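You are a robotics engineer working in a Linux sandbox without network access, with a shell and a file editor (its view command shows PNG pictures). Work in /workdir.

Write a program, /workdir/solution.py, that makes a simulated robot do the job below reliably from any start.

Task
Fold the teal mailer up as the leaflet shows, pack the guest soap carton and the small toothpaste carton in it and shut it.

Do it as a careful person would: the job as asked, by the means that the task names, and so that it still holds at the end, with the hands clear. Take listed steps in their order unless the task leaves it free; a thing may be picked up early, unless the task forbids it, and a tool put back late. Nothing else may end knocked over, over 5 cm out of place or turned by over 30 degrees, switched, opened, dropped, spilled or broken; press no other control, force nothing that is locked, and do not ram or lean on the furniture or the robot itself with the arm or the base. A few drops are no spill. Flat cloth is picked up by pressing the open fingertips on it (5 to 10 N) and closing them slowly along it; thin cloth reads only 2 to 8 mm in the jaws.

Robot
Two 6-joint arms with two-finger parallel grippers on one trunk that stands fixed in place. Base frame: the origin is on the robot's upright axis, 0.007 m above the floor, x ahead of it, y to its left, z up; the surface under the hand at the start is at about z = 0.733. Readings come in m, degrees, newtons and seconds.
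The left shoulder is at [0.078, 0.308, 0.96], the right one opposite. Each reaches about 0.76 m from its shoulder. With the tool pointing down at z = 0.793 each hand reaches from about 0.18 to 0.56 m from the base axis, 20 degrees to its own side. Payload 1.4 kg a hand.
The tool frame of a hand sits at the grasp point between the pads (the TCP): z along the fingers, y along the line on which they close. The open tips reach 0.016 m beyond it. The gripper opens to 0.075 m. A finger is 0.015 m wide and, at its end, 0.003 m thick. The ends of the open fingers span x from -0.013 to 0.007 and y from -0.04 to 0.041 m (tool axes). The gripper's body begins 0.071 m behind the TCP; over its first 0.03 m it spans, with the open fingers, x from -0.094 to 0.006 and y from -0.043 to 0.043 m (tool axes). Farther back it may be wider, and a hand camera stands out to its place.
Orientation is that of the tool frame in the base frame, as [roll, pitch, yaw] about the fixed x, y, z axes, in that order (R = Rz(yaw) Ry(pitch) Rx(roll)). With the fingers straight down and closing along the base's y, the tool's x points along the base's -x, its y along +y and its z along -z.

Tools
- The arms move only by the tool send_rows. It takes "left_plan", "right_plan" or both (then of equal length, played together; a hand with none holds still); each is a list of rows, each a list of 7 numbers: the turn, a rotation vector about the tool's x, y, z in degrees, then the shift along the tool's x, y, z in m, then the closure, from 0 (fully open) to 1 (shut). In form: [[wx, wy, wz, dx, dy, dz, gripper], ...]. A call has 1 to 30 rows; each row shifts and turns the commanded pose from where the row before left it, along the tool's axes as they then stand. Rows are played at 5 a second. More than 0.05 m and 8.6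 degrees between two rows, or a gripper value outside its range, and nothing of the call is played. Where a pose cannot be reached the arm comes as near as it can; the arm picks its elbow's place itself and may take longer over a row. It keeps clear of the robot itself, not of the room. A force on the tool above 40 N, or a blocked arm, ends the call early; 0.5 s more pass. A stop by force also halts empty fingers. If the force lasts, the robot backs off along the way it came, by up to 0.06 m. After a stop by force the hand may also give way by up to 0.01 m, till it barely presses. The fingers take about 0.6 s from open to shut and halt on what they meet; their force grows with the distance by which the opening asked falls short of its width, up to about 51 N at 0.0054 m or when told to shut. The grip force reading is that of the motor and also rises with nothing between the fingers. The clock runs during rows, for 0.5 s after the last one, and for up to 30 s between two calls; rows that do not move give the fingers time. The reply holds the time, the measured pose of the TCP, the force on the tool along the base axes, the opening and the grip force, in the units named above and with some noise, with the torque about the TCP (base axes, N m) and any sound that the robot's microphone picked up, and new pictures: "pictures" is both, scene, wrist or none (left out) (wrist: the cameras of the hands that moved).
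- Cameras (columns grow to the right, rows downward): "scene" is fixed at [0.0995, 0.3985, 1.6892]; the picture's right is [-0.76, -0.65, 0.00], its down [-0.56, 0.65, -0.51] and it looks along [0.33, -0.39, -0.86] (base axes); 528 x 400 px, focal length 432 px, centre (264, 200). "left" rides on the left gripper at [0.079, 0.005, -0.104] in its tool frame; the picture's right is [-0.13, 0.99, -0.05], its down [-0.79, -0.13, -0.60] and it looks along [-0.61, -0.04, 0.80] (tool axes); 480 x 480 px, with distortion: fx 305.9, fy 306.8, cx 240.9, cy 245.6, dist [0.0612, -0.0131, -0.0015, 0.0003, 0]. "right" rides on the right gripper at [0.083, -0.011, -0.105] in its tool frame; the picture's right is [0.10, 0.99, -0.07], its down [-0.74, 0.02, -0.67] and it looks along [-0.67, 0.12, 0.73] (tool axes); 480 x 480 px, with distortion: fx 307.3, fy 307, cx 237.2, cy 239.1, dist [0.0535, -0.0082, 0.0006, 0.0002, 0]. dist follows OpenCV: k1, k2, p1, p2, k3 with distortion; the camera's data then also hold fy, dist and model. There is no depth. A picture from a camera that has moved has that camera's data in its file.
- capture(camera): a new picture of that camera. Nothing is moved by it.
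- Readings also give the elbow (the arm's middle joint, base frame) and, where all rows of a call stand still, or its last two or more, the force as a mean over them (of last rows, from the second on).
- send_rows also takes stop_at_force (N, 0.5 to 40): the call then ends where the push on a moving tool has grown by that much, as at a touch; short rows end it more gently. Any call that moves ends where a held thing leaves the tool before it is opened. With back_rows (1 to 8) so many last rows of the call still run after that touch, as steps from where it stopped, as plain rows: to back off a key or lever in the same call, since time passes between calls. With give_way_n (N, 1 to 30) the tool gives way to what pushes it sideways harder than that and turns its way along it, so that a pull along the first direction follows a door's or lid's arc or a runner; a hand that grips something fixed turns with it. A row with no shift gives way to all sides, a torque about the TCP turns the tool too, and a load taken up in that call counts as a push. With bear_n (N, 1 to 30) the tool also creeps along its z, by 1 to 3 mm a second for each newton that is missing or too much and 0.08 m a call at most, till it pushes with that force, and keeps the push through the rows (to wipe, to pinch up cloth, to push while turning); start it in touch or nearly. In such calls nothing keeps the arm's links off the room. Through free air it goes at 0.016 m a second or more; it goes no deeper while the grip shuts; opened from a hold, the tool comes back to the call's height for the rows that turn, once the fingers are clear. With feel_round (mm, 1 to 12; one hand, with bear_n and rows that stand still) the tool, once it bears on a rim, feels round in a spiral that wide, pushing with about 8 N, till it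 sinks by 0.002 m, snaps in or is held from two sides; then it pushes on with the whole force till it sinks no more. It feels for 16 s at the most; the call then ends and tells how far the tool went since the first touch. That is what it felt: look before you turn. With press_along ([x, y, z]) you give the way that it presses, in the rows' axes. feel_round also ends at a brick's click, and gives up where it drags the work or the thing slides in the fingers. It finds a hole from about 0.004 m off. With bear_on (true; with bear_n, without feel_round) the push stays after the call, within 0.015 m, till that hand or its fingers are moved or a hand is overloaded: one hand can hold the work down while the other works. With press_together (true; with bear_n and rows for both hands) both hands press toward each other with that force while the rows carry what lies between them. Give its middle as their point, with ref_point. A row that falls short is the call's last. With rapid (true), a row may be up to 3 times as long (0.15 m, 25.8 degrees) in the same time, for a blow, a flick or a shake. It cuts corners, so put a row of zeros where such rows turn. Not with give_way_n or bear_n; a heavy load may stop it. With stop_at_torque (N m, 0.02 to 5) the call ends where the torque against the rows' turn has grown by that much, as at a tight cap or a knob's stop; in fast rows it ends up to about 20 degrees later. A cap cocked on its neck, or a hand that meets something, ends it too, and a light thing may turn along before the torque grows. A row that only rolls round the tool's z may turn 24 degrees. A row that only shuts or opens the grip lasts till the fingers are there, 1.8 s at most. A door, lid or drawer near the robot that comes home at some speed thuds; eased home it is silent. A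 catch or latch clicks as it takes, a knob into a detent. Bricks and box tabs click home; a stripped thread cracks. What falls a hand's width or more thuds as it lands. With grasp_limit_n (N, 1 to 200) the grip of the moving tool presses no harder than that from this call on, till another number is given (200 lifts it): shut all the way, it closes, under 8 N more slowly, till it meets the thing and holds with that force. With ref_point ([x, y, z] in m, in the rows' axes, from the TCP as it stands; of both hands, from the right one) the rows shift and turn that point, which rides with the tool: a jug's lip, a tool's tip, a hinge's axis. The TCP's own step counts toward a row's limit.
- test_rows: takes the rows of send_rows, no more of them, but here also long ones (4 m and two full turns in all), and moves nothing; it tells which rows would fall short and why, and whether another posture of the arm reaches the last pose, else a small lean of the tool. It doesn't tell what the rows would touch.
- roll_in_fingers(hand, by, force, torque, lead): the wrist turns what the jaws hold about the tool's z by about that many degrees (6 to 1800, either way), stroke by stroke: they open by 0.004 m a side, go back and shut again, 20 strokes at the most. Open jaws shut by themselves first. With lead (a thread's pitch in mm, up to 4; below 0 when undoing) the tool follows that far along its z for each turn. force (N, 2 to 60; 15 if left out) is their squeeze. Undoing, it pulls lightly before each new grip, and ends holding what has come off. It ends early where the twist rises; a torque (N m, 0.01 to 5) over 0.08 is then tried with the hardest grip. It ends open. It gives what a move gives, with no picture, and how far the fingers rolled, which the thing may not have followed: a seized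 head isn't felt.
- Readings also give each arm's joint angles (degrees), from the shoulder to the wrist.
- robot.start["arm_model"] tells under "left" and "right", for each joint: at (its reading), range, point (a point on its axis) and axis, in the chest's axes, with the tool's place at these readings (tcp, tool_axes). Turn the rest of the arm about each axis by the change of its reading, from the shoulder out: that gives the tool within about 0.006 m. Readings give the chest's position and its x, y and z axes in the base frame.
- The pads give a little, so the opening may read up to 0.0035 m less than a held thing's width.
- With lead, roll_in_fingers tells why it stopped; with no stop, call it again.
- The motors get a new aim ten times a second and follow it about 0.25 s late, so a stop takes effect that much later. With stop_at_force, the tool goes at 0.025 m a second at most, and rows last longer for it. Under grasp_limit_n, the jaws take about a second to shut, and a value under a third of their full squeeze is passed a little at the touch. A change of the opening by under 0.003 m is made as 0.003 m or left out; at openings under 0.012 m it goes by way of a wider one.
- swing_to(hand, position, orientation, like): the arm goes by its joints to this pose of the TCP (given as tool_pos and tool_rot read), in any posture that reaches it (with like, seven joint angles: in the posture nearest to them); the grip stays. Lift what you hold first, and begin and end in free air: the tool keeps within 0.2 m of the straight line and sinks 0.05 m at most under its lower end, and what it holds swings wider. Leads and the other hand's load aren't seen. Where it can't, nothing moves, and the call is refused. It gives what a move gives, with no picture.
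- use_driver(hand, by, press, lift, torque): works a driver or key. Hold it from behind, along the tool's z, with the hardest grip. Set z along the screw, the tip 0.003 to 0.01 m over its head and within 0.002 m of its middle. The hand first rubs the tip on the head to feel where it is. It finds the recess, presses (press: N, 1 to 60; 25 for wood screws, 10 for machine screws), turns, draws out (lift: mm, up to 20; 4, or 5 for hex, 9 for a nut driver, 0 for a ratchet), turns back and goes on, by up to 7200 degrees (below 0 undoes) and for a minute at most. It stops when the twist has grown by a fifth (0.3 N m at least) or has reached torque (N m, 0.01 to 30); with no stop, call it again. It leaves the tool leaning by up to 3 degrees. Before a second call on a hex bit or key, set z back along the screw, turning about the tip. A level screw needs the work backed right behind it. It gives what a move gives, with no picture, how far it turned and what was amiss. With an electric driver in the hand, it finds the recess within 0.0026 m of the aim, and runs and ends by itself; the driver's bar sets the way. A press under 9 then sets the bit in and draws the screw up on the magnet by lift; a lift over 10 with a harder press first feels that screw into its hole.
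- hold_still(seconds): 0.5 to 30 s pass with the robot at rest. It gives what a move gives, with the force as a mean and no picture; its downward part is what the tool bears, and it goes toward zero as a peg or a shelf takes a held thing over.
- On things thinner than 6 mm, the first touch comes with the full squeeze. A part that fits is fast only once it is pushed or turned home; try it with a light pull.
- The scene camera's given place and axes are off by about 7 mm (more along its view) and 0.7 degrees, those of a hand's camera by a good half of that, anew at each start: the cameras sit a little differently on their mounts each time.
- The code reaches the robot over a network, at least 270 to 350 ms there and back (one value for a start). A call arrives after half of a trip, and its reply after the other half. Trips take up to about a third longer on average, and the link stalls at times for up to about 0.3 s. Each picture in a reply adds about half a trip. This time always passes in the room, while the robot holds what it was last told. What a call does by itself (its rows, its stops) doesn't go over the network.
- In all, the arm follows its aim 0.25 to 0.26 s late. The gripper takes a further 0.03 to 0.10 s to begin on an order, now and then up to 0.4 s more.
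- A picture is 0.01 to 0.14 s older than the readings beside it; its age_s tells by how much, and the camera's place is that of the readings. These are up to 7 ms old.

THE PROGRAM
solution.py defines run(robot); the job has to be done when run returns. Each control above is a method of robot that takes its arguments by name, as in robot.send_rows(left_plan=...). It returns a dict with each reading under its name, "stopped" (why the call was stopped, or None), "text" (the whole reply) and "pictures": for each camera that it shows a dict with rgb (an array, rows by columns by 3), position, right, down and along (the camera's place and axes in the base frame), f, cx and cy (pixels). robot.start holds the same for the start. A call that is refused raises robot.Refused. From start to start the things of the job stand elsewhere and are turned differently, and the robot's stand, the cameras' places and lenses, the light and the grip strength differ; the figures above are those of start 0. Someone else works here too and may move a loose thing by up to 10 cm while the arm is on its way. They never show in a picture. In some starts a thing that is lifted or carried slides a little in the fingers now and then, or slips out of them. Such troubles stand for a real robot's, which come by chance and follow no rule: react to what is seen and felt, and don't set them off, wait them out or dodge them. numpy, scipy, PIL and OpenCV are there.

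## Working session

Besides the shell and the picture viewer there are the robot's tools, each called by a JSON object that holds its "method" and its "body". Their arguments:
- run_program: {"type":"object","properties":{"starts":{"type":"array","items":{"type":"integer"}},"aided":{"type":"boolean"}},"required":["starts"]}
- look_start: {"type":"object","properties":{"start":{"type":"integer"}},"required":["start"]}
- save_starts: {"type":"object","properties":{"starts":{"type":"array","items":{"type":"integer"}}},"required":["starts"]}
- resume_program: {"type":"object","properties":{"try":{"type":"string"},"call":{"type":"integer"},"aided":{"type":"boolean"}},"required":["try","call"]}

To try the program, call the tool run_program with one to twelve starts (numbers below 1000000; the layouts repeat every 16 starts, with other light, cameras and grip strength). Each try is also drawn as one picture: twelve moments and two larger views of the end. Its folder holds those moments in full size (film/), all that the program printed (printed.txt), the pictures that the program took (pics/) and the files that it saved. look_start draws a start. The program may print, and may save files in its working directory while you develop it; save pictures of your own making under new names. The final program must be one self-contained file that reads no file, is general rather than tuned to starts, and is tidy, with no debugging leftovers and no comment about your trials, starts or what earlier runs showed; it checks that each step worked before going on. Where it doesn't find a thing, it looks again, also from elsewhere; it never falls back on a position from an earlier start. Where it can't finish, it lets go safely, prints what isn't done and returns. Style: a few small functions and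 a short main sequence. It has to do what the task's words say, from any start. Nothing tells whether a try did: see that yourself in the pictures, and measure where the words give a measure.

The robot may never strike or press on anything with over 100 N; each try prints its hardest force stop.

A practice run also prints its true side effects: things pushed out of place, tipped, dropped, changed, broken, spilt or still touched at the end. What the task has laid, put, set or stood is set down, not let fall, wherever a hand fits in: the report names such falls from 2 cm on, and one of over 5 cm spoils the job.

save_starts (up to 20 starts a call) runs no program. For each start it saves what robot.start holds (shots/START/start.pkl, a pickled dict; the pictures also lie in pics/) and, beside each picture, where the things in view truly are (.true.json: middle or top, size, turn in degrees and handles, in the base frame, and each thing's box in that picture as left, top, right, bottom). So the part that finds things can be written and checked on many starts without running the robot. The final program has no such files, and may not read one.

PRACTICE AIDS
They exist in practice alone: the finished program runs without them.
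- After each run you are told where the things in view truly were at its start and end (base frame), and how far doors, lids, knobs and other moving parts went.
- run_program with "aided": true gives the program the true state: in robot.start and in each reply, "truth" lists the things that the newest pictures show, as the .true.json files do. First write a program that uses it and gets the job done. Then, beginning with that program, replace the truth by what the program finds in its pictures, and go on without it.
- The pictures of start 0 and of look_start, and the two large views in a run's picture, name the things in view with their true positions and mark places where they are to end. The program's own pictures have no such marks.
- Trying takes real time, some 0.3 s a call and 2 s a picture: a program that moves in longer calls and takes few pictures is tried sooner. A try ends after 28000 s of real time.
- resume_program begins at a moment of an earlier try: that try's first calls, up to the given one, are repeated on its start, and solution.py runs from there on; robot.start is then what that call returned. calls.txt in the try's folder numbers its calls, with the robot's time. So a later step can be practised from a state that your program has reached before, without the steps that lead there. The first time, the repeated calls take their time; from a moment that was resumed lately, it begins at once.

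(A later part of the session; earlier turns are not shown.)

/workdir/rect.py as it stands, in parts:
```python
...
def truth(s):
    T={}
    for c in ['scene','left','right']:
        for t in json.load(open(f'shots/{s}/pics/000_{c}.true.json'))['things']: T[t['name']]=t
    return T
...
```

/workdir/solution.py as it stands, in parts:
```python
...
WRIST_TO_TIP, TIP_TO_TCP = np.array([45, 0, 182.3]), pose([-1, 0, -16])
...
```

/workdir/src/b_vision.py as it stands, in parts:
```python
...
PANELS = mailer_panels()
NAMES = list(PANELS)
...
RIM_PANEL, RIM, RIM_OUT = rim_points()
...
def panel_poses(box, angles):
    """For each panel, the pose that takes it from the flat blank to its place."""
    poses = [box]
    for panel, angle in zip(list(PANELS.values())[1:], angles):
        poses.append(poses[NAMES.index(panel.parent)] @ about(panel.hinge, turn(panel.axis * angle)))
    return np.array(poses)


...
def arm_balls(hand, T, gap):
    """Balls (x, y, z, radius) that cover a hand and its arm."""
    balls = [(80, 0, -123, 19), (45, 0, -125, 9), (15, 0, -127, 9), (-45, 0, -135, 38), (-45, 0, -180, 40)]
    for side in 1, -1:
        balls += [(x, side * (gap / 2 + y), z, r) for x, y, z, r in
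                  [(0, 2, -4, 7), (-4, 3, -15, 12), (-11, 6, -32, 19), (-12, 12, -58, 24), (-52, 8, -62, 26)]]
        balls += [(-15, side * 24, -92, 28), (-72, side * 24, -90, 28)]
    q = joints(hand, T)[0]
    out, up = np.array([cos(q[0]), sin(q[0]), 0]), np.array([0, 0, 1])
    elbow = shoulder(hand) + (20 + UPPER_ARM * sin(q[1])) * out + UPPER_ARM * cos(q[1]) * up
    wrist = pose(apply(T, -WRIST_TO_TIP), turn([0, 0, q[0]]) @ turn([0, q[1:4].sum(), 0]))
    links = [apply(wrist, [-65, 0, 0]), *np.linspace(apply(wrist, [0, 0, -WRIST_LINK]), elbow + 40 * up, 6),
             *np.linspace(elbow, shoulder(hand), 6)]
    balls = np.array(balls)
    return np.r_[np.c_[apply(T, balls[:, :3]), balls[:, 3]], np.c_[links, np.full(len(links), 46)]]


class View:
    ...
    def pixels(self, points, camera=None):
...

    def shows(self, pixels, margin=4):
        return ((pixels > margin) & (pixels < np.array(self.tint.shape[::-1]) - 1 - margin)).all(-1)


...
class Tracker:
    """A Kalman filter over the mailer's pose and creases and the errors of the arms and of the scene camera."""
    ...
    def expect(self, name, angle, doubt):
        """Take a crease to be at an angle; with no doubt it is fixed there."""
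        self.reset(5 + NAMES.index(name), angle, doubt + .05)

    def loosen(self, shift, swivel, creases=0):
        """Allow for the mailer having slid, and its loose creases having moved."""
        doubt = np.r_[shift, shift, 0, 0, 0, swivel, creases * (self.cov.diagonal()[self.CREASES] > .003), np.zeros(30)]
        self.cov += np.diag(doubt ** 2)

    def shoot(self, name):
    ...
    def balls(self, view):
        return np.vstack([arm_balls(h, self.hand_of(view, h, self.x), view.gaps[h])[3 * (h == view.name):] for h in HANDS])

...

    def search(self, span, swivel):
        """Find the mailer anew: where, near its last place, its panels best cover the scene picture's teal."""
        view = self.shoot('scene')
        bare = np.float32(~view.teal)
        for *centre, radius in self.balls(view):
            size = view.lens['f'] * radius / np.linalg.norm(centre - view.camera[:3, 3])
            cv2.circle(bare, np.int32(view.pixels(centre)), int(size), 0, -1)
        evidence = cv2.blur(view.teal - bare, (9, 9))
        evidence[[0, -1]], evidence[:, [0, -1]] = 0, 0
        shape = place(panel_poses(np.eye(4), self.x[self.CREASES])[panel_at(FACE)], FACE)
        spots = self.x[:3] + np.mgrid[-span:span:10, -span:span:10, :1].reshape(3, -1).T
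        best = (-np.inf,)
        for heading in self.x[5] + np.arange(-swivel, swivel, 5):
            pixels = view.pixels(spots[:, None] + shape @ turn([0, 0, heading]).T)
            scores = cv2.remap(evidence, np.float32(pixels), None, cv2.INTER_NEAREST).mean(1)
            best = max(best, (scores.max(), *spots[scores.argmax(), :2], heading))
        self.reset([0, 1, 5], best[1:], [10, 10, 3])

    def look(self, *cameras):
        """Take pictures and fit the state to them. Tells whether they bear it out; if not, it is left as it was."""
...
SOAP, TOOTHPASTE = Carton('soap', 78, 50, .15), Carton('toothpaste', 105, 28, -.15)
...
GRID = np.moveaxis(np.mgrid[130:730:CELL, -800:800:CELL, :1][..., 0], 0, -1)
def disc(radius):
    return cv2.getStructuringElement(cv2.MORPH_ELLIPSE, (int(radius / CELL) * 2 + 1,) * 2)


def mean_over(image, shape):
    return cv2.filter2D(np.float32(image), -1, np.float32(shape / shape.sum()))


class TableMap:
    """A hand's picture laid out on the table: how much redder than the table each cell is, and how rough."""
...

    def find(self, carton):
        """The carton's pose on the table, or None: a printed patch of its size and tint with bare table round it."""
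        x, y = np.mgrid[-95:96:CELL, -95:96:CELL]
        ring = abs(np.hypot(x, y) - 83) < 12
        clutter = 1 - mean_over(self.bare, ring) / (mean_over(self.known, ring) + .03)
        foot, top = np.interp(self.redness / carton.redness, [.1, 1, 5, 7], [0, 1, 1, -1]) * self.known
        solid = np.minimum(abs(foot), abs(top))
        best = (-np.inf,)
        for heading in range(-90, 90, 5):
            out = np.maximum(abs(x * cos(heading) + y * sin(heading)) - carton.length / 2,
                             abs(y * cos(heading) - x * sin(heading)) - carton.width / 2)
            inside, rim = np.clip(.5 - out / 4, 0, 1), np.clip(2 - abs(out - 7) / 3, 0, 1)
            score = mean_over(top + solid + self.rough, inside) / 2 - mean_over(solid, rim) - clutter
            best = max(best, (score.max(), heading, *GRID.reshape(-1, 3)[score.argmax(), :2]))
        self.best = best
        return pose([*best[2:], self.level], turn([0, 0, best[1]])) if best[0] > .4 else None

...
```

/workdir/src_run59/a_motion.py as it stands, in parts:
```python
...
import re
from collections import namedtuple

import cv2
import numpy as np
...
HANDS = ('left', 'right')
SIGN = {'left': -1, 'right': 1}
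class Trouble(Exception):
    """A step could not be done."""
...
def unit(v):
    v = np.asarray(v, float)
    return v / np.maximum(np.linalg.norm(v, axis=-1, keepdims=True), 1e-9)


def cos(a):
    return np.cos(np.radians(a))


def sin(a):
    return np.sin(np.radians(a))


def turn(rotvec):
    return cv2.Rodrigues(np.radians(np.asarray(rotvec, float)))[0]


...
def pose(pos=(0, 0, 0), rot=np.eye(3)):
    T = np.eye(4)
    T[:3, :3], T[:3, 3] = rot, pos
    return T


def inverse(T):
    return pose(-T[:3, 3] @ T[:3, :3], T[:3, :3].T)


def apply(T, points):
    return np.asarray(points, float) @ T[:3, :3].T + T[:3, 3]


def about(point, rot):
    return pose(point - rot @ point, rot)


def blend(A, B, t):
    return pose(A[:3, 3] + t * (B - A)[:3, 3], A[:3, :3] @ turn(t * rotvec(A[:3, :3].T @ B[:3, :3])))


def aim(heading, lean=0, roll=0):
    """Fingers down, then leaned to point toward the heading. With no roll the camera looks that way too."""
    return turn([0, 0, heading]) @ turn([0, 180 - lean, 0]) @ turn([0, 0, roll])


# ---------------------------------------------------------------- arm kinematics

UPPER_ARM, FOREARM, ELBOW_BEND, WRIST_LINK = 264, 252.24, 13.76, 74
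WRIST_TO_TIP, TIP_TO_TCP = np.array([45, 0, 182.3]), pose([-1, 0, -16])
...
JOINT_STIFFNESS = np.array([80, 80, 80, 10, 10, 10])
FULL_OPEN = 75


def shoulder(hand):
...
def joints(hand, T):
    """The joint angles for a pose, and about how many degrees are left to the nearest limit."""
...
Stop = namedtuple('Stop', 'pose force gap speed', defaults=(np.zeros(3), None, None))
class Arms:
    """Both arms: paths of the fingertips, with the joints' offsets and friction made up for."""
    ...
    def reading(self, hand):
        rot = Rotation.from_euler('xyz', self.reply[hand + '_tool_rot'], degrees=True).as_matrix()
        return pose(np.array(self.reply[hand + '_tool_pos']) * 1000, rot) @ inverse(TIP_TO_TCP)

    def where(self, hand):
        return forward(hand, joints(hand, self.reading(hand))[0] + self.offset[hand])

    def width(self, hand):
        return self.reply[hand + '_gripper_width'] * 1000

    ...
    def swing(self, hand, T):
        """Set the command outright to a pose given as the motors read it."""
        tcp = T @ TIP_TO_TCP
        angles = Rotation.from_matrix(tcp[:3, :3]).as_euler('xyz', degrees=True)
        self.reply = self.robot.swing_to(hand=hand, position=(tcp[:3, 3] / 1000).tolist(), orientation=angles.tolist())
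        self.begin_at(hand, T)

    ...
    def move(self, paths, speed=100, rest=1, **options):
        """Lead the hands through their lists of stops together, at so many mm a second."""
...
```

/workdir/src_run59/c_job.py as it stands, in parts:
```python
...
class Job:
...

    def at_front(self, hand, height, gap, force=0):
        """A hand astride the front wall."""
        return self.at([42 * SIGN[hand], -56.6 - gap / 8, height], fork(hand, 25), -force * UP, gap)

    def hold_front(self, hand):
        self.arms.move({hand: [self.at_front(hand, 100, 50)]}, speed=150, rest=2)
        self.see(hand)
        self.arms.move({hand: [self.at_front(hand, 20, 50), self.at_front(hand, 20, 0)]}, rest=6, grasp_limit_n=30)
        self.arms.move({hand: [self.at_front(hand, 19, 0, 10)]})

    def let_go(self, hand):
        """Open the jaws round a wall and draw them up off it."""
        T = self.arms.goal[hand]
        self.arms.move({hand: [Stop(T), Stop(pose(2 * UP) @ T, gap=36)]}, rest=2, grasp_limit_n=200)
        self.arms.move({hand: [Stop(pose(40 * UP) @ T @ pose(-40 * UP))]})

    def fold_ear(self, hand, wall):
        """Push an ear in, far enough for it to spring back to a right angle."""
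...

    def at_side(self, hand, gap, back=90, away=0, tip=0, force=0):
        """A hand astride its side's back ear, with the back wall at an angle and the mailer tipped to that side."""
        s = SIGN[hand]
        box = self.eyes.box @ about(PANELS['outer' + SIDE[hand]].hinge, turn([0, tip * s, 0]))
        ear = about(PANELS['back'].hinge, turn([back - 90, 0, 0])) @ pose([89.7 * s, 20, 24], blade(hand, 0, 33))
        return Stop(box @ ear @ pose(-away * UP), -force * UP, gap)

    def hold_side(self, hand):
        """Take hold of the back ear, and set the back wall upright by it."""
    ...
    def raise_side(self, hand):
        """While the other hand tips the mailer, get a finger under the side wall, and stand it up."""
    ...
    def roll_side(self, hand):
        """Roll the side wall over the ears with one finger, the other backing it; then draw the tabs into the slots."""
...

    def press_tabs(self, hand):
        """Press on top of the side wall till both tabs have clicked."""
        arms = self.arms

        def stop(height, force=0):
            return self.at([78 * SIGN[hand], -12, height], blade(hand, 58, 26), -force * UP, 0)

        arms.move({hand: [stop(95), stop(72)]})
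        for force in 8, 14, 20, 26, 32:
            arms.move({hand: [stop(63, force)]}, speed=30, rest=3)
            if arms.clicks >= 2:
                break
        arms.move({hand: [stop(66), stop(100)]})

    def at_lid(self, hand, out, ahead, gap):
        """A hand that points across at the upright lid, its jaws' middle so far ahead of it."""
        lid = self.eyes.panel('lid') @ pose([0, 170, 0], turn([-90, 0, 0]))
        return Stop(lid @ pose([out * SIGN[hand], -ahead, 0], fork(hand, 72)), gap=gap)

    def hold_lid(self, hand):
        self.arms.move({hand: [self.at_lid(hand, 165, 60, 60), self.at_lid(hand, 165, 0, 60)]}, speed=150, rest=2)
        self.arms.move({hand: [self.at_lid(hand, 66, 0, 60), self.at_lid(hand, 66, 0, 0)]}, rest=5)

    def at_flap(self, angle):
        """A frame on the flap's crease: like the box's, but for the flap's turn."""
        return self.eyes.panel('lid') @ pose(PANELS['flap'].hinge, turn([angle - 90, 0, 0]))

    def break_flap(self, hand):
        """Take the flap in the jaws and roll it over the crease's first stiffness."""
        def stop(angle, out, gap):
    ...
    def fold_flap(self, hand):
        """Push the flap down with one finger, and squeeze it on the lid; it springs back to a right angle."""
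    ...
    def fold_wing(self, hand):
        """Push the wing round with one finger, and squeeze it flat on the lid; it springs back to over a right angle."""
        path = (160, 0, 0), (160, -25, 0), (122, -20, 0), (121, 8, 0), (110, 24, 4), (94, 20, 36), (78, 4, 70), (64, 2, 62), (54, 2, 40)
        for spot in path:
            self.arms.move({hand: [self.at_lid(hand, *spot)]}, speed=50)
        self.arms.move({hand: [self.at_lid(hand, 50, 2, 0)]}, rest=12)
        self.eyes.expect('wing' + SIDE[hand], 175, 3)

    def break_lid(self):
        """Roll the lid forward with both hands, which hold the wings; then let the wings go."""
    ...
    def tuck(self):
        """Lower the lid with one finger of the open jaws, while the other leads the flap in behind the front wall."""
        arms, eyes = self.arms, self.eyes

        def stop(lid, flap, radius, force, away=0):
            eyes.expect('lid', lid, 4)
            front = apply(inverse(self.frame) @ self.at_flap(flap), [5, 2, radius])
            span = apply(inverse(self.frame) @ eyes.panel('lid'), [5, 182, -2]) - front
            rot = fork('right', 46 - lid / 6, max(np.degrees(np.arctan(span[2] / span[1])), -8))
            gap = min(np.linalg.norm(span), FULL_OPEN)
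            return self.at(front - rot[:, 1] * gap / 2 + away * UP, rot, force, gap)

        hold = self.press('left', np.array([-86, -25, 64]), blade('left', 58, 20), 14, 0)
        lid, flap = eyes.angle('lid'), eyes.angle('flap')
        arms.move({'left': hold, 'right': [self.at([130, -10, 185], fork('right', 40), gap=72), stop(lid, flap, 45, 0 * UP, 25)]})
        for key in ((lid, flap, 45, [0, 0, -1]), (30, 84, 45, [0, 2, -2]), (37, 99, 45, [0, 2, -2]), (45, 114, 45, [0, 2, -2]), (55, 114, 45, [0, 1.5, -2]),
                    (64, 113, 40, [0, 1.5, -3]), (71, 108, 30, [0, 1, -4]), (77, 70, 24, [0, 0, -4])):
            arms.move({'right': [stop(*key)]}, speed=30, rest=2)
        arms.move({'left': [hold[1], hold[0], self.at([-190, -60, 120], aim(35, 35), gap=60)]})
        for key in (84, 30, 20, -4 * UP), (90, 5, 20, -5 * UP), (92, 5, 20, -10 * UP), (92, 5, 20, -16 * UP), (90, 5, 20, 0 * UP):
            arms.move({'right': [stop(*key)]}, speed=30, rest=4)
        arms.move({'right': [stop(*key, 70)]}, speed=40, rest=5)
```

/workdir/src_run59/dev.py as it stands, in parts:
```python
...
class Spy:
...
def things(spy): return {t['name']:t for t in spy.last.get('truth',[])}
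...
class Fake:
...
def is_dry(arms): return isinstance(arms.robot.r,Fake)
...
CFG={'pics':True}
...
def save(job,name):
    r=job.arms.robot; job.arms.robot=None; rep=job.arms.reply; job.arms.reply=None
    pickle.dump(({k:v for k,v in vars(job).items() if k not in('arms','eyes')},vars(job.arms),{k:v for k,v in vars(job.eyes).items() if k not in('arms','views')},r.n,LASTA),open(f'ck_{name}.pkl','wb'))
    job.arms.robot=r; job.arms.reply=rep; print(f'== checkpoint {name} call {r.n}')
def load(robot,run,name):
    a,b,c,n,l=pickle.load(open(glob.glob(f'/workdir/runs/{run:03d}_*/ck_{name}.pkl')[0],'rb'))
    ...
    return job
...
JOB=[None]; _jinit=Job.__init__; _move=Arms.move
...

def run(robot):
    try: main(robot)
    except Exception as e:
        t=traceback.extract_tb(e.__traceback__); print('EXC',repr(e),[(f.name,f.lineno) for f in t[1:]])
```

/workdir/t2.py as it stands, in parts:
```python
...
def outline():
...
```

```bash
cd /workdir && python3 - <<'E'
s=open('src/c_job.py').read()
i1=s.index('    def at_front(');i2=s.index('    def at_side(');i3=s.index('    def at_lid(')
open('src/c_4ears.py','w').write('\n    # ------------------------------------------------------------ the ears\n\n'+s[i1:i2].rstrip()+'\n')
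open('src/c_5sides.py','w').write('\n    # ------------------------------------------------------------ the side walls\n\n'+s[i2:i3].rstrip()+'\n')
open('src/c_6lid.py','w').write('\n    # ------------------------------------------------------------ the lid\n\n'+s[i3:].rstrip()+'\n')
E
rm src/c_job.py
cat > src/c_1base.py <<'E'


# ---------------------------------------------------------------- the job

OTHER = {'left': 'right', 'right': 'left'}
SIDE = {'left': '-', 'right': '+'}
UP = np.array([0, 0, 1.])
BENCH = turn([0, 0, -90])
BLANK_MIDDLE = np.array([0, 50, 0])
TRAY_AHEAD, WORK_WIDTH = 425, 395


def blade(hand, lean, tilt=0):
    """Pointing across from the hand's own side, one finger over the other, the camera toward the robot."""
    return turn([tilt, 0, 0]) @ aim(90 + 90 * SIGN[hand], lean, 90 * SIGN[hand])


def fork(hand, lean, tilt=0):
    """Pointing across from the hand's own side, the fingers side by side, the camera under the hand."""
    return turn([tilt, 0, 0]) @ aim(90 + 90 * SIGN[hand], lean)


def arc(radius, angle):
    return radius * np.array([cos(angle), 0, sin(angle)])


class Job:
    def __init__(self, robot):
        self.arms = Arms(robot)
        self.eyes = Tracker(self.arms)
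        self.ahead, self.bare, self.cartons = None, None, {}

    @property
    def frame(self):
        """The box frame, turned by quarters so that x points to the robot's right."""
        return self.eyes.box @ pose(rot=turn([0, 0, -90 * round(self.eyes.x[5] / 90 + 1)]))

    def at(self, point, rot, force=(0, 0, 0), gap=None, speed=None):
        frame = self.frame
        return Stop(frame @ pose(point, rot), frame[:3, :3] @ force, gap, speed)

    def press(self, point, rot, force):
        return [self.at(point + 25 * UP, rot, gap=0), self.at(point - 2 * UP, rot, speed=40), self.at(point, rot, -force * UP)]

    def stand_back(self, *hands, ahead=330, out=400, gap=None):
        self.arms.move({h: [Stop(pose([ahead, -out * SIGN[h], 930], aim(0)), gap=gap)] for h in hands}, speed=200, rest=2)

    def see(self, *cameras):
        """Look; where the mailer is not as expected, search for it."""
        if not self.eyes.look(*cameras):
            self.eyes.search(130, 45)
            if not self.eyes.look('scene', *HANDS):
                raise Trouble('the mailer is not to be seen as it should be')

    def view(self):
        """Look at the mailer from both sides."""
        middle = pose([max(self.eyes.x[0], 380), 0, self.eyes.x[2]], BENCH)
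        self.arms.move({h: [Stop(middle @ pose([190 * s, -60, 120], aim(90 + 55 * s, 35)), gap=60)] for h, s in SIGN.items()},
                       speed=150, rest=2)
        self.eyes.loosen(6, 3, 3)
        self.see('scene', *HANDS)

    def survey(self):
        for hand in HANDS:
            self.arms.swing(hand, self.arms.reading(hand))
        self.stand_back(*HANDS)
        self.eyes.search(360, 180)
        self.eyes.look('scene')
        self.ahead = np.clip(apply(self.eyes.box, BLANK_MIDDLE)[0] - 20, 345, 410)
        middle = pose(np.clip(self.eyes.x[:3], [380, -70, 0], [420, 70, 1000]), BENCH)
        for out, ahead, height, heading, lean, roll in (190, -50, 160, 20, 0, 0), (170, 0, 90, 70, 20, 0), (150, -20, 70, 90, 30, 80):
            self.arms.move({h: [Stop(middle @ pose([out * s, ahead, height], aim(90 + heading * s, lean, roll * s)))]
                            for h, s in SIGN.items()}, speed=150, rest=2)
            self.eyes.look(*HANDS)

    def fold(self, hand, name, keys, force, limit=8):
        """Push a panel round its crease, as hard as it takes. A key: the angle, the spot pushed, the hand's turn."""
        arms, eyes, crease = self.arms, self.eyes, PANELS[name]
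        angles, poses = [key[0] for key in keys], [pose(*key[1:]) for key in keys]
        angle = angles[0]
        for _ in range(30):
            target = min(angle + 17, angles[-1])
            index, share = divmod(np.interp(target, angles, range(len(keys))) * .9999, 1)
            tips = blend(poses[int(index)], poses[int(index) + 1], share)
            eyes.expect(name, target, 5)
            panel = eyes.panel(name)
            goal = pose(apply(panel, tips[:3, 3]), (self.frame @ tips)[:3, :3])
            arms.move({hand: [Stop(goal, force * panel[:3, 2])]}, speed=60, rest=0)
            behind = (goal - arms.where(hand))[:3, 3] @ panel[:3, 2]
            angle = target - np.degrees(behind / np.linalg.norm(np.cross(tips[:3, 3] - crease.hinge, crease.axis)))
            force = max(force + .08 * behind, 0)
            if angle > angles[-1] - 5 or force > limit:
                break
        eyes.expect(name, angle, 5)
E
cat > src/c_2cartons.py <<'E'

    # ------------------------------------------------------------ the cartons

    def scan(self):
        """Look over both ends of the bench for the cartons and for bare table."""
        maps = []
        for ahead, out in (330, 220), (280, 560), (310, 400):
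            self.stand_back(*HANDS, ahead=ahead, out=out, gap=0)
            maps += [TableMap(self.eyes, hand) for hand in HANDS]
        self.bare = np.any([table.bare for table in maps], 0)
        self.cartons = {carton: find_carton(maps, carton) for carton in (SOAP, TOOTHPASTE)}

    def grip_for(self, hand, spot):
        """The most upright grip across a carton that the arm reaches, and a pose near it that has the carton in view."""
        grips = []
        for heading, lean, tilt in product((0, 180), (0, 15, 30, 40), (0, 10, -10, 20, -20)):
            grip = spot @ pose(7 * UP, turn([tilt, 0, 0]) @ aim(heading, lean))
            watch = pose(55 * UP - 50 * cos(heading) * spot[:3, 0]) @ grip
            room = min(joints(hand, T)[1] for T in (grip, watch, pose(90 * UP) @ grip))
            if room > 4 and apply(watch, CAMERA)[0] > BODY_FRONT:
                grips.append((lean + 2 * abs(tilt) + abs(joints(hand, grip)[0][5]) / 8, grip, watch))
        if not grips:
            raise Trouble('a carton is out of reach')
        return min(grips, key=lambda found: found[0])[1:]

    def pick(self, carton):
        """Take a carton in the jaws of the nearer hand, and tell which that is."""
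        arms = self.arms
        for _ in range(8):
            if self.cartons[carton] is None:
                self.scan()
                continue
            spot = self.cartons[carton]
            hand = HANDS[int(spot[1, 3] < 0)]
            watch = self.grip_for(hand, spot)[1]
            arms.move({hand: [Stop(watch, gap=FULL_OPEN)]}, speed=150, rest=3)
            seen = self.cartons[carton] = find_carton([TableMap(self.eyes, hand)], carton)
            if seen is None or np.linalg.norm((seen - spot)[:3, 3]) > 15 or abs(seen[:3, 0] @ spot[:3, 1]) > sin(16):
                continue
            grip = self.grip_for(hand, seen)[0]
            arms.move({hand: [Stop(pose(30 * UP) @ grip), Stop(grip, speed=60)]}, rest=2)
            arms.squeeze(hand, GENTLE_GRIP)
            if self.holds(hand, carton):
                return hand
            arms.move({hand: [Stop(grip, gap=FULL_OPEN)]}, rest=3, grasp_limit_n=200)
            arms.move({hand: [Stop(pose(50 * UP) @ grip)]})
        raise Trouble(f'the {carton.name} cannot be picked up')

    def holds(self, hand, carton):
        return abs(self.arms.width(hand) - carton.width) < 9

    def set_down(self, hand, carton, path, play):
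        """Carry a carton along a path and let it go at the end. Tells whether it was still in the jaws."""
        arms = self.arms
        for T in path:
            arms.move({hand: [Stop(T)]}, speed=40 if T is path[-1] else 100)
            if not self.holds(hand, carton):
                self.cartons[carton] = None
                break
        arms.move({hand: [Stop(T, gap=min(arms.width(hand) + play, FULL_OPEN))]}, rest=3, grasp_limit_n=200)
        arms.move({hand: [Stop(T @ pose(-80 * UP))]}, speed=60)
        return self.cartons[carton] is not None

    def make_room(self):
        """Set the cartons aside where they lie in the way of the blank and the hands."""
        self.scan()
        for carton in 3 * (SOAP, TOOTHPASTE):
            if self.cartons[carton] is not None and abs(self.cartons[carton][1, 3]) > WORK_WIDTH:
                continue
            hand = self.pick(carton)
            grip, level = self.arms.goal[hand], self.cartons[carton][2, 3]
            spot = free_spot(self.bare, [self.ahead + 60, -(WORK_WIDTH + 10) * SIGN[hand], level])
            end = pose(spot + 6 * UP, aim(0, lean_of(grip)))
            if self.set_down(hand, carton, [pose(14 * UP) @ grip, pose(15 * UP) @ end, end], 30):
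                self.cartons[carton] = pose(spot)
                self.bare &= np.linalg.norm((GRID - spot)[..., :2], axis=-1) > 60
            self.stand_back(hand)

    def pack(self, carton):
        """Lay the soap along the back wall, or the toothpaste along the front wall."""
        arms = self.arms
        for _ in range(4):
            self.stand_back(*HANDS)
            hand = self.pick(carton)
            grip, s = arms.goal[hand], SIGN[hand]
            lean = lean_of(grip)
            y, tilt = (48 - arms.width(hand) / 2, 15) if carton is SOAP else (-29, -7)
            rot = fork(hand, lean, tilt)
            arms.move({hand: [Stop(pose(14 * UP) @ grip), self.at([300 * s, 0, 22], aim(90 + 30 * s, lean)),
                              self.at([190 * s, 0, 22], fork(hand, lean))]}, rest=2)
            self.eyes.loosen(3, 1.5)
            self.see('scene', hand)
            end = self.at([0, y, 9 + abs(sin(tilt)) * carton.width / 2], rot).pose
            above = pose(self.frame[:3, :3] @ fork(hand, 0, tilt) @ (-75 * UP)) @ end
            if self.set_down(hand, carton, [self.at([170 * s, 0, 90], rot).pose, above, end], 7):
                arms.move({hand: [self.at([190 * s, -20, 120], fork(hand, 20), gap=60)]})
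                return
        raise Trouble(f'the {carton.name} keeps slipping out')
E
cat > src/c_3walls.py <<'E'

    # ------------------------------------------------------------ the front and back walls

    def drag(self, spots, target, angle):
        """Press on the flat blank at spots round its middle, and slide that to the target while it turns."""
        arms, eyes, middle = self.arms, self.eyes, apply(self.eyes.box, BLANK_MIDDLE)

        def stop(hand, t, height, force=0, speed=None):
            point, ahead = (middle + u * (target - middle) + turn([0, 0, (u - .6) * angle]) @ spots[hand] for u in (t, t + .01))
            return Stop(pose(point + height * UP, BENCH @ blade(hand, 20)), force * (unit(ahead - point) / 2 - UP), 0, speed)

        arms.move({h: [stop(h, 0, 60), stop(h, 0, 15), stop(h, 0, -1, 0, 40),
                       *(stop(h, t, -1, 6, 60) for t in np.linspace(0, 1.2, 6)), stop(h, 1.2, -1), stop(h, 1.2, 90)]
                   for h in spots}, speed=150, rest=2)
        eyes.x[:3] = target - turn([0, 0, angle]) @ (middle - eyes.x[:3])
        eyes.x[5] += angle
        eyes.search(120, 44)
        eyes.look('scene', *HANDS)

    def lay_out(self):
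        """Bring the blank before the robot, its front toward the right hand and its lid toward the left."""
        eyes = self.eyes
        for _ in range(8):
            middle, angle = apply(eyes.box, BLANK_MIDDLE), -eyes.x[5]
            target = np.array([self.ahead, 10, middle[2]])
            if np.linalg.norm(target - middle) > 90:
                nearer = HANDS[int(middle[1] < 0)]
                self.stand_back(OTHER[nearer])
                self.drag({nearer: np.zeros(3)}, target, 0)
            elif np.linalg.norm(target - middle) > 15 or abs(angle) > 6:
                self.drag({h: [0, -105 * SIGN[h], 0] for h in HANDS}, target, angle / (abs(angle) // 60 + 1))
            else:
                return
        raise Trouble('the blank does not slide into place')

    def finger(self, hand, point, lean=50, force=0, speed=None):
        """Shut jaws on the line along which the walls are pushed."""
        return self.at(np.add(point, [0, WALL_LINE, 0]), blade(hand, lean), -force * UP, 0, speed)

    def pry(self):
        """Hold the back wall down, lift the front edge by friction and get a finger under it. Tells whether it is."""
        arms, eyes, hinge = self.arms, self.eyes, np.array([-56.6, 0, 0])

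        def pad(point, lean, force=(0, 0, 0), speed=None):
            rot = blade('right', lean)
            return self.at(point + 20 * rot[:, 1] + [0, WALL_LINE, 0], rot, force, 40, speed)

        arms.move({'left': self.press([-72, WALL_LINE, 0], blade('left', 35), 14), 'right': [pad([126, 0, 25], 10)]})
        eyes.loosen(3, 1)
        self.see('right', 'scene')
        arms.move({'right': [pad([124, 0, -4], 10, speed=20), pad([118, 0, -4], 10, arc(-4, 0), 15),
                             *(pad(hinge + arc(172, a), 10 - a / 2, arc(-4, a) + UP * min(a / 16, .5), 6 if a < 5 else 35)
                               for a in (1, 4, 10, 18, 26, 34, 42))]}, rest=5)
        arms.move({'right': [pad([125, 0, 150], 0)]}, speed=60)
        arms.move({'right': [self.finger('right', [150, 0, 60], speed=100), self.finger('right', [135, 0, 1]),
                             self.finger('right', [113, 0, 1]),
                             *(self.finger('right', hinge + arc(166 - a / 3.7, a)) for a in (8, 20, 35, 50, 60))]}, speed=50, rest=6)
        lifted = eyes.guess(eyes.box @ about(PANELS['back'].hinge, turn([-55, 0, 0])), {'back': 55})
        under = eyes.rather(lifted, eyes.poses, 'scene', *HANDS)
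        arms.move({'right': [self.finger('right', hinge + arc(160, 30)), self.finger('right', [100, 0, 22])]})
        arms.move({'left': [self.finger('left', spot, 35) for spot in ([-72, 0, 0], [-72, 0, 45], [-18, 0, 50])]})
        return under

    def fold_walls(self):
        """Push the front wall and then the back wall far over, so that they spring back to upright."""
        arms, eyes, hinge = self.arms, self.eyes, np.array([-56.6, -WALL_LINE, 0])
        for _ in range(4):
            self.lay_out()
            if self.pry():
                break
            self.view()
        else:
            raise Trouble('the blank cannot be lifted off the table')
        arms.move({'left': self.press([-18, WALL_LINE, 0], blade('left', 35), 18)}, speed=40)
        rot = blade('right', 50)
        self.fold('right', 'front', [(20, [WALL_LINE, -105, 0], rot), (140, [WALL_LINE, -103, 0], rot)], 2.5)
        arms.move({'right': [self.finger('right', [22, 0, 16], 51, 6), self.finger('right', [26, 0, 5], 53, 10)]}, speed=40)
        arms.move({'left': [self.finger('left', [-18, 0, 0], 35), self.finger('left', [-18, 0, 60], 25),
                            *(self.finger('left', hinge + [x, 0, z], lean) for x, z, lean in ((-93, 150, 25), (-253, 150, 30), (-253, 40, 45))),
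                            *(self.finger('left', hinge + arc(r, 180 - a), 45) for a, r in ((12, 222), (35, 215), (55, 190), (75, 130), (80, 56)))]},
                  speed=150)
        rot = blade('left', 45)
        self.fold('left', 'back', [(80, [0, 110, 0], rot), (148, [0, 108, 0], rot)], 2.5)
        arms.robot.hold_still(seconds=2)
        arms.move({'left': [self.finger('left', hinge + [x, 0, 60]) for x in (-3, -73)]}, speed=60)
        arms.move({'right': [self.finger('right', spot) for spot in ([26, 0, 8], [40, 0, 45], [130, 0, 60])]}, speed=60, rest=5)
        eyes.expect('front', 86, 6)
        eyes.expect('back', 80, 6)
        for name in NAMES:
            if 'ear' in name or name in ('lid', 'flap'):
                eyes.expect(name, *((-5, 6) if 'ear' in name else (0, 2)))
        eyes.loosen(5, 1)
        self.view()

    def carry(self, hand, ahead, heading):
        """Take the mailer by its front wall and slide it to the middle of the bench, turned to the heading."""
        arms, eyes = self.arms, self.eyes

        def stop(box, height, gap):
            return Stop(box @ pose([35 * SIGN[hand], -57, height], aim(90, 0, 90)), gap=gap)

        arms.move({hand: [stop(eyes.box, 100, 50)]}, speed=150, rest=2)
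        self.see(hand)
        start = eyes.box
        eyes.x[[0, 1, 5]] = ahead, 0, heading
        arms.move({hand: [stop(start, 38, 50)]})
        arms.squeeze(hand, 15)
        arms.move({hand: [stop(blend(start, eyes.box, t), 38, 0) for t in (.25, .5, .75, 1)]}, speed=60)
        arms.move({hand: [stop(eyes.box, 38, 30)]}, rest=2)
        arms.move({hand: [stop(eyes.box, 100, 30)]}, grasp_limit_n=200)
        eyes.loosen(3, 3)
        self.view()

    def face_robot(self):
        self.carry('right', self.ahead + 10, -50)
        self.carry('left', TRAY_AHEAD, -90)
E
python3 - <<'E'
import re
def sub(f,a,b):
    s=open(f).read(); assert a in s,(f,a); open(f,'w').write(s.replace(a,b))
sub('src/a_motion.py','from collections import namedtuple\n','from collections import namedtuple\nfrom itertools import product\n')
sub('src/a_motion.py','FULL_OPEN = 75\n','FULL_OPEN = 75\nCAMERA, BODY_FRONT = (80, 0, -123), 195\n')
sub('src/a_motion.py','\n\n# ---------------------------------------------------------------- arm kinematics','''

def lean_of(T):
    return np.degrees(np.arcsin(-T[2, 0]))


# ---------------------------------------------------------------- arm kinematics''')
open('src/a_motion.py','a').write('''
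    def squeeze(self, hand, force):
        self.move({hand: [Stop(self.goal[hand], gap=0)]}, rest=6, grasp_limit_n=force)
''')
sub('src/c_1base.py','TRAY_AHEAD, WORK_WIDTH = 425, 395\n','TRAY_AHEAD, WORK_WIDTH, WALL_LINE = 425, 395, -22\nGENTLE_GRIP = 8\n')
f='src/b_vision.py'
sub(f,'[(80, 0, -123, 19), (45','[(*CAMERA, 19), (45')
sub(f,'''        bare = np.float32(~view.teal)
        for *centre, radius in self.balls(view):
            size = view.lens['f'] * radius / np.linalg.norm(centre - view.camera[:3, 3])
            cv2.circle(bare, np.int32(view.pixels(centre)), int(size), 0, -1)
        evidence = cv2.blur(view.teal - bare, (9, 9))
''','''        evidence = cv2.blur(self.evidence(view), (9, 9))
''')
sub(f,'    def search(self, span, swivel):','''    def evidence(self, view):
        """For each pixel: 1 where it is teal, 0 where an arm may hide the mailer, else -1."""
        bare = np.float32(~view.teal)
        for *centre, radius in self.balls(view):
            depth = apply(inverse(view.camera), centre)[2]
            if depth > 2 * radius:
                cv2.circle(bare, np.int32(view.pixels(centre)), int(view.lens['f'] * radius / depth), 0, -1)
        return view.teal - bare

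    def guess(self, box, angles):
        return panel_poses(box, [angles.get(name, self.angle(name)) for name in NAMES[1:]])

    def rather(self, poses, others, *cameras):
        """Whether new pictures show the mailer's outline with one set of panel poses rather than with another."""
        views = [self.shoot(name) for name in cameras]
        self.votes = [(self.evidence(view) * (view.outline(poses) - view.outline(others))).sum() for view in views]
        return sum(self.votes) > 0

    def search(self, span, swivel):''')
sub(f,'    def shows(self, pixels','''    def outline(self, poses):
        """For each pixel, 1 where a panel would cover it."""
        cover = np.zeros(self.teal.shape, np.float32)
        for i, T in enumerate(poses):
            cv2.fillPoly(cover, [np.int32(self.pixels(apply(T, RIM[RIM_PANEL == i])).round())], 1)
        return cover

    def shows(self, pixels''')
s=open(f).read(); i=s.index('        self.best = best')
s=s[:i]+'''        return best


def find_carton(maps, carton):
    """The carton's pose on the table by the map that shows it best, or None."""
    score, heading, x, y = max(table.match(carton) for table in maps)
    return pose([x, y, maps[0].level], turn([0, 0, heading])) if score > .45 else None


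def free_spot(bare, wish):
    """The spot nearest to the wished one, and no nearer to the bench's middle, with bare table all round."""
    cost = np.linalg.norm((GRID - wish)[..., :2], axis=-1) - 3000 * mean_over(bare, disc(70)) * (GRID[..., 1] / wish[1] > .99)
    return GRID.reshape(-1, 3)[cost.argmin()] + [0, 0, wish[2]]
'''
s=s.replace('''    def find(self, carton):
        """The carton's pose on the table, or None: a printed patch of its size and tint with bare table round it."""''','''    def match(self, carton):
        """Score, heading and place of the best printed patch of a carton's size and tint with bare table round it."""''')
open(f,'w').write(s)
sub('src/c_6lid.py',"self.press('left', np.array([-86, -25, 64]), blade('left', 58, 20), 14, 0)","self.press([-86, -25, 64], blade('left', 58, 20), 14)")
sub('src/c_4ears.py',"""        self.arms.move({hand: [self.at_front(hand, 20, 50), self.at_front(hand, 20, 0)]}, rest=6, grasp_limit_n=30)
""","""        self.arms.move({hand: [self.at_front(hand, 20, 50), self.at_front(hand, 20, 0)]}, rest=6, grasp_limit_n=30)
""")
open('src/c_4ears.py','a').write('''
    def fold_ears(self):
        for hand in 'right', 'left':
            self.hold_front(OTHER[hand])
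            self.eyes.loosen(3, 2, 3)
            self.see(hand)
            for wall in 'back', 'front':
                self.fold_ear(hand, wall)
            if hand == 'right':
                self.let_go('left')
                self.arms.move({'left': [self.at([-170, 0, 90], fork('left', 30), gap=60)]})
''')
s=open('src/c_5sides.py').read(); i=s.index('    def press_tabs(')
open('src/c_5sides.py','w').write(s[:i]+'''    def press_tabs(self, hand):
        """Press on top of the side wall, and harder till both tabs have clicked."""
        arms = self.arms

        def stop(out, height, force=0):
            return self.at([out * SIGN[hand], -12, height], blade(hand, 58, 26), -force * UP, 0)

        arms.move({hand: [stop(85, 95), stop(85, 72)]})
        for out, force in (85, 14), (88, 20), (80, 20), (78, 26):
            arms.move({hand: [stop(out, 62), stop(out, 63, force)]}, speed=30, rest=3)
            if arms.clicks >= 2:
                break
        arms.move({hand: [stop(out, 66), stop(out, 100)]})

    def fold_sides(self):
        for hand in 'right', 'left':
            self.hold_side(OTHER[hand])
            self.let_go(hand)
            self.arms.clicks = 0
            self.raise_side(hand)
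            self.roll_side(hand)
            self.eyes.loosen(4, 2, 1)
            self.see(hand)
            self.press_tabs(hand)
            if self.arms.clicks < 2:
                raise Trouble(f'the tabs of the {hand} wall are not in their slots')
        self.let_go('right')
        self.view()
''')
open('src/c_6lid.py','a').write('''
    def fold_lid(self):
        self.view()
        self.hold_lid('left')
        self.break_flap('right')
        self.fold_flap('right')
        self.fold_wing('right')
        self.arms.move({'left': [self.at_lid('left', 66, 0, 40), self.at_lid('left', 160, 0, 40)]})
        self.fold_wing('left')
        self.break_lid()
        self.view()

    def shut_lid(self):
        self.tuck()
        self.eyes.expect('flap', 90, 0)
        self.eyes.expect('lid', 88, 5)
        self.view()
''')
E
cat > src/c_7main.py <<'E'


STEPS = (
    ('find the mailer', Job.survey),
    ('make room', Job.make_room),
    ('fold the front and back walls up', Job.fold_walls),
    ('turn the mailer to the robot', Job.face_robot),
    ('fold the ears in', Job.fold_ears),
    ('roll the side walls over', Job.fold_sides),
    ('pack the soap', lambda job: job.pack(SOAP)),
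    ('pack the toothpaste', lambda job: job.pack(TOOTHPASTE)),
    ('fold the flap and the wings', Job.fold_lid),
    ('shut the lid', Job.shut_lid),
)
E
python3 - <<'E'
s=open('/workdir/src/dev.py').read(); i=s.index('def run(robot):')
s=s[:i]+'''CNAME={SOAP:'guest soap carton',TOOTHPASTE:'small toothpaste carton'}
def dry(): return JOB[0] is not None and is_dry(JOB[0].arms)
_tm=TableMap.__init__; _fc=find_carton; _rather=Tracker.rather; _holds=Job.holds; _tabs=Job.press_tabs
def _dev_tm(self,eyes,hand):
    if dry(): self.level=eyes.x[2]-1.5; self.bare=np.ones(GRID.shape[:2],bool); return
    _tm(self,eyes,hand)
    if JOB[0]:
        spy=eyes.arms.robot; self.truth=things(spy); self.n=spy.n
        pickle.dump((eyes.x,eyes.mount,hand,{k:v for k,v in eyes.arms.reply.items() if k!='pictures'},spy.last),open(f'map{spy.n:04d}.pkl','wb'))
TableMap.__init__=_dev_tm
def find_carton(maps,carton):
    if dry():
        if JOB[0].cartons.get(carton) is not None: return JOB[0].cartons[carton]
        t=things(JOB[0].arms.robot)[CNAME[carton]]; return pose([*np.array(t['centre'][:2])*1000,maps[0].level],turn([0,0,t['yaw']]))
    o=[]
    for m in maps:
        b=m.match(carton); t=m.truth.get(CNAME[carton]); e=None if t is None else np.array(b[2:])-np.array(t['centre'][:2])*1000
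        o.append(f"{b[0]:.2f}"+(f"{e.round().astype(int)}{(b[1]-t['yaw']+90)%180-90:.0f}" if t and np.linalg.norm(e)<50 else 'x'))
    print(f'[{maps[-1].n}]',carton.name[:5],*o)
    return _fc(maps,carton)
def _dev_rather(self,*a):
    if dry(): return True
    r=_rather(self,*a); print(f'[{self.arms.robot.n}] rather',r,np.int32(self.votes)); return r
Tracker.rather=_dev_rather
Job.holds=lambda self,h,c: dry() or _holds(self,h,c) or bool(print(f'[{self.arms.robot.n}] NOT HELD',c.name,self.arms.width(h)))
def _dev_tabs(self,h):
    if dry(): self.arms.clicks=2
    return _tabs(self,h)
Job.press_tabs=_dev_tabs
def steps(job,first=0,last=99):
    for i,(name,step) in list(enumerate(STEPS))[first:last+1]:
        step(job); save(job,str(i+1))

'''+s[i:]
s=s.replace("print(f'== checkpoint {name} call {r.n}')","print(f'== ck {name} call {r.n}')")
open('/workdir/src/dev.py','w').write(s)
E
cat > dry.py <<'E'
import sys,pickle,json,os
import solution as S
os.makedirs('/tmp/dry',exist_ok=True); os.chdir('/tmp/dry')
for s in sys.argv[1:]:
    d=pickle.load(open(f'/workdir/shots/{s}/start.pkl','rb')); d['truth']=list({t['name']:t for c in('scene','left','right') for t in json.load(open(f'/workdir/shots/{s}/pics/000_{c}.true.json'))['things']}.values())
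    print('#### start',s); f=S.Fake(d,[x for x in d['truth'] if x['name']=='teal mailer'][0]['foot_top_z'][0]*1000); S.run(f); print('rows',f.rows,'calls',f.n)
E
cat > all.py <<'E'
def main(robot):
    CFG['rep']=('fold',)
    steps(Job(Spy(robot)))
E
./mk.sh all.py && time python3 dry.py 12
```

```text
#### start 12
== ck 1 call 6
== ck 2 call 29
  !! call 58 fold r body/lid  -12 @1; r body/flap  -12 @1; r cyl/flap  -6 @1; r motor/flap  -13 @1
  !! call 60 fold_walls r fing/lid  -9 @11; r cyl/flap  -18 @11
  !! call 61 fold_walls r fing/flap  -6 @14
== ck 3 call 62
== ck 4 call 77
  !! call 79 hold_front l fing/front  -4 @10
  !! call 107 hold_front r fing/front  -4 @10
== ck 5 call 130
  !! call 134 hold_side l fing/back ear-  -1 @8; arms motor-motor -1 @8
  !! call 145 fold r fing/inner+  -4 @2
  !! call 151 roll_side r body/inner+  -6 @2
  !! call 152 roll_side r body/inner+  -15 @2; arms motor-motor -5 @2
  !! call 154 roll_side r cyl/inner+  -5 @0
  !! call 155 roll_side r fing/outer+  -6 @9; r fing/top+  -6 @9; r fing/inner+  -7 @2; r fing/front ear+  -3 @9
  !! call 162 hold_side r fing/outer+  -3 @12; r fing/top+  -3 @7; r fing/inner+  -3 @12
  !! call 173 fold l fing/inner-  -4 @2
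  !! call 179 roll_side l body/inner-  -6 @2
  !! call 180 roll_side l body/inner-  -15 @2; arms motor-motor -5 @2
  !! call 182 roll_side l cyl/inner-  -5 @0
  !! call 183 roll_side l fing/outer-  -6 @9; l fing/top-  -6 @9; l fing/inner-  -7 @2; l fing/front ear-  -3 @9
== ck 6 call 191
  !! call 196 pack l body/wing-  -3 @21
  !! call 197 pack l motor/flap  -1 @0
  !! call 200 set_down l motor/flap  -28 @10; l body/wing+  -8 @9; l body/lid  -8 @10; l motor/lid  -10 @9; l motor/wing+  -4 @9
  !! call 201 set_down l fing/lid  -1 @0
== ck 7 call 203
  !! call 209 pack r body/wing+  -3 @21
  !! call 210 pack r motor/flap  -1 @0
  !! call 212 set_down r motor/flap  -12 @6
  !! call 213 set_down r motor/flap  -25 @5; r motor/lid  -20 @10; r motor/wing-  -17 @9
== ck 8 call 216
  !! call 222 break_flap r fing/flap  -1 @0
  !! call 226 fold_flap r body/flap  -10 @15
  !! call 233 fold_wing r fing/wing+  -2 @1
  !! call 236 fold_wing r body/wing+  -1 @1
  !! call 237 fold_wing r fing/wing+  -2 @0; r fing/lid  -2 @0
  !! call 244 fold_wing l fing/wing-  -2 @1
  !! call 247 fold_wing l body/wing-  -1 @1
  !! call 248 fold_wing l fing/wing-  -2 @0; l fing/lid  -2 @0
== ck 9 call 256
  !! call 262 tuck r fing/flap  -4 @5
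== ck 10 call 274
rows 2188 calls 274
real	0m8.427s
user	0m8.574s
sys	0m0.052s
```

```bash
cd /workdir && cat > t15.py <<'E'
from solution import *
class R:
    def __init__(s,d): s.start=d
    def capture(s,camera): return s.start
out=[]
for s in (0,3,5,9):
    d=pickle.load(open(f'shots/{s}/start.pkl','rb')); arms=Arms(R(d)); eyes=Tracker(arms); eyes.search(360,180); eyes.look('scene'); eyes.look(*HANDS)
    v=eyes.shoot('scene'); k=4
    im=cv2.resize(np.uint8(255*(v.rgb/255)**.55),None,fx=k,fy=k,interpolation=cv2.INTER_CUBIC)
    h='right'; T=arms.where(h); q=joints(h,T)[0]; W=pose(apply(T,-WRIST_TO_TIP),turn([0,0,q[0]])@turn([0,q[1:4].sum(),0]))
    for x in (0,-20,-40,-60,-80,-100,-120):
        cv2.circle(im,np.int32((v.pixels(apply(W,[x,0,0]))+.5)*k),3,(255,0,0) if x%60 else (255,255,0),-1)
    for p in apply(W,[0,0,-74]),T[:3,3],apply(T,CAMERA): cv2.circle(im,np.int32((v.pixels(p)+.5)*k),3,(0,255,0),-1)
    c=np.int32(v.pixels(W[:3,3])*k); im=cv2.copyMakeBorder(im,300,300,300,300,0)
    out.append(im[c[1]+120:c[1]+560,c[0]+50:c[0]+550])
cv2.imwrite('v/a.png',np.vstack([np.hstack(out[:2]),np.hstack(out[2:])])[...,::-1])
E
python3 t15.py; ls runs/059_start12 runs/059_start12/film | head -60 | tr '\n' ' '
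```

```text
runs/059_start12: 0346_left.jpg 0346_right.jpg 0346_scene.jpg calls.txt ck_shut.pkl film film.png look0346.pkl pics printed.txt solution.py  runs/059_start12/film: 00_478s.png 01_506s.png 02_506s.png 03_533s.png 04_563s.png 05_593s.png 06_593s.png 07_626s.png 08_672s.png 09_676s.png 10_676s.png 11_677s.png 
```

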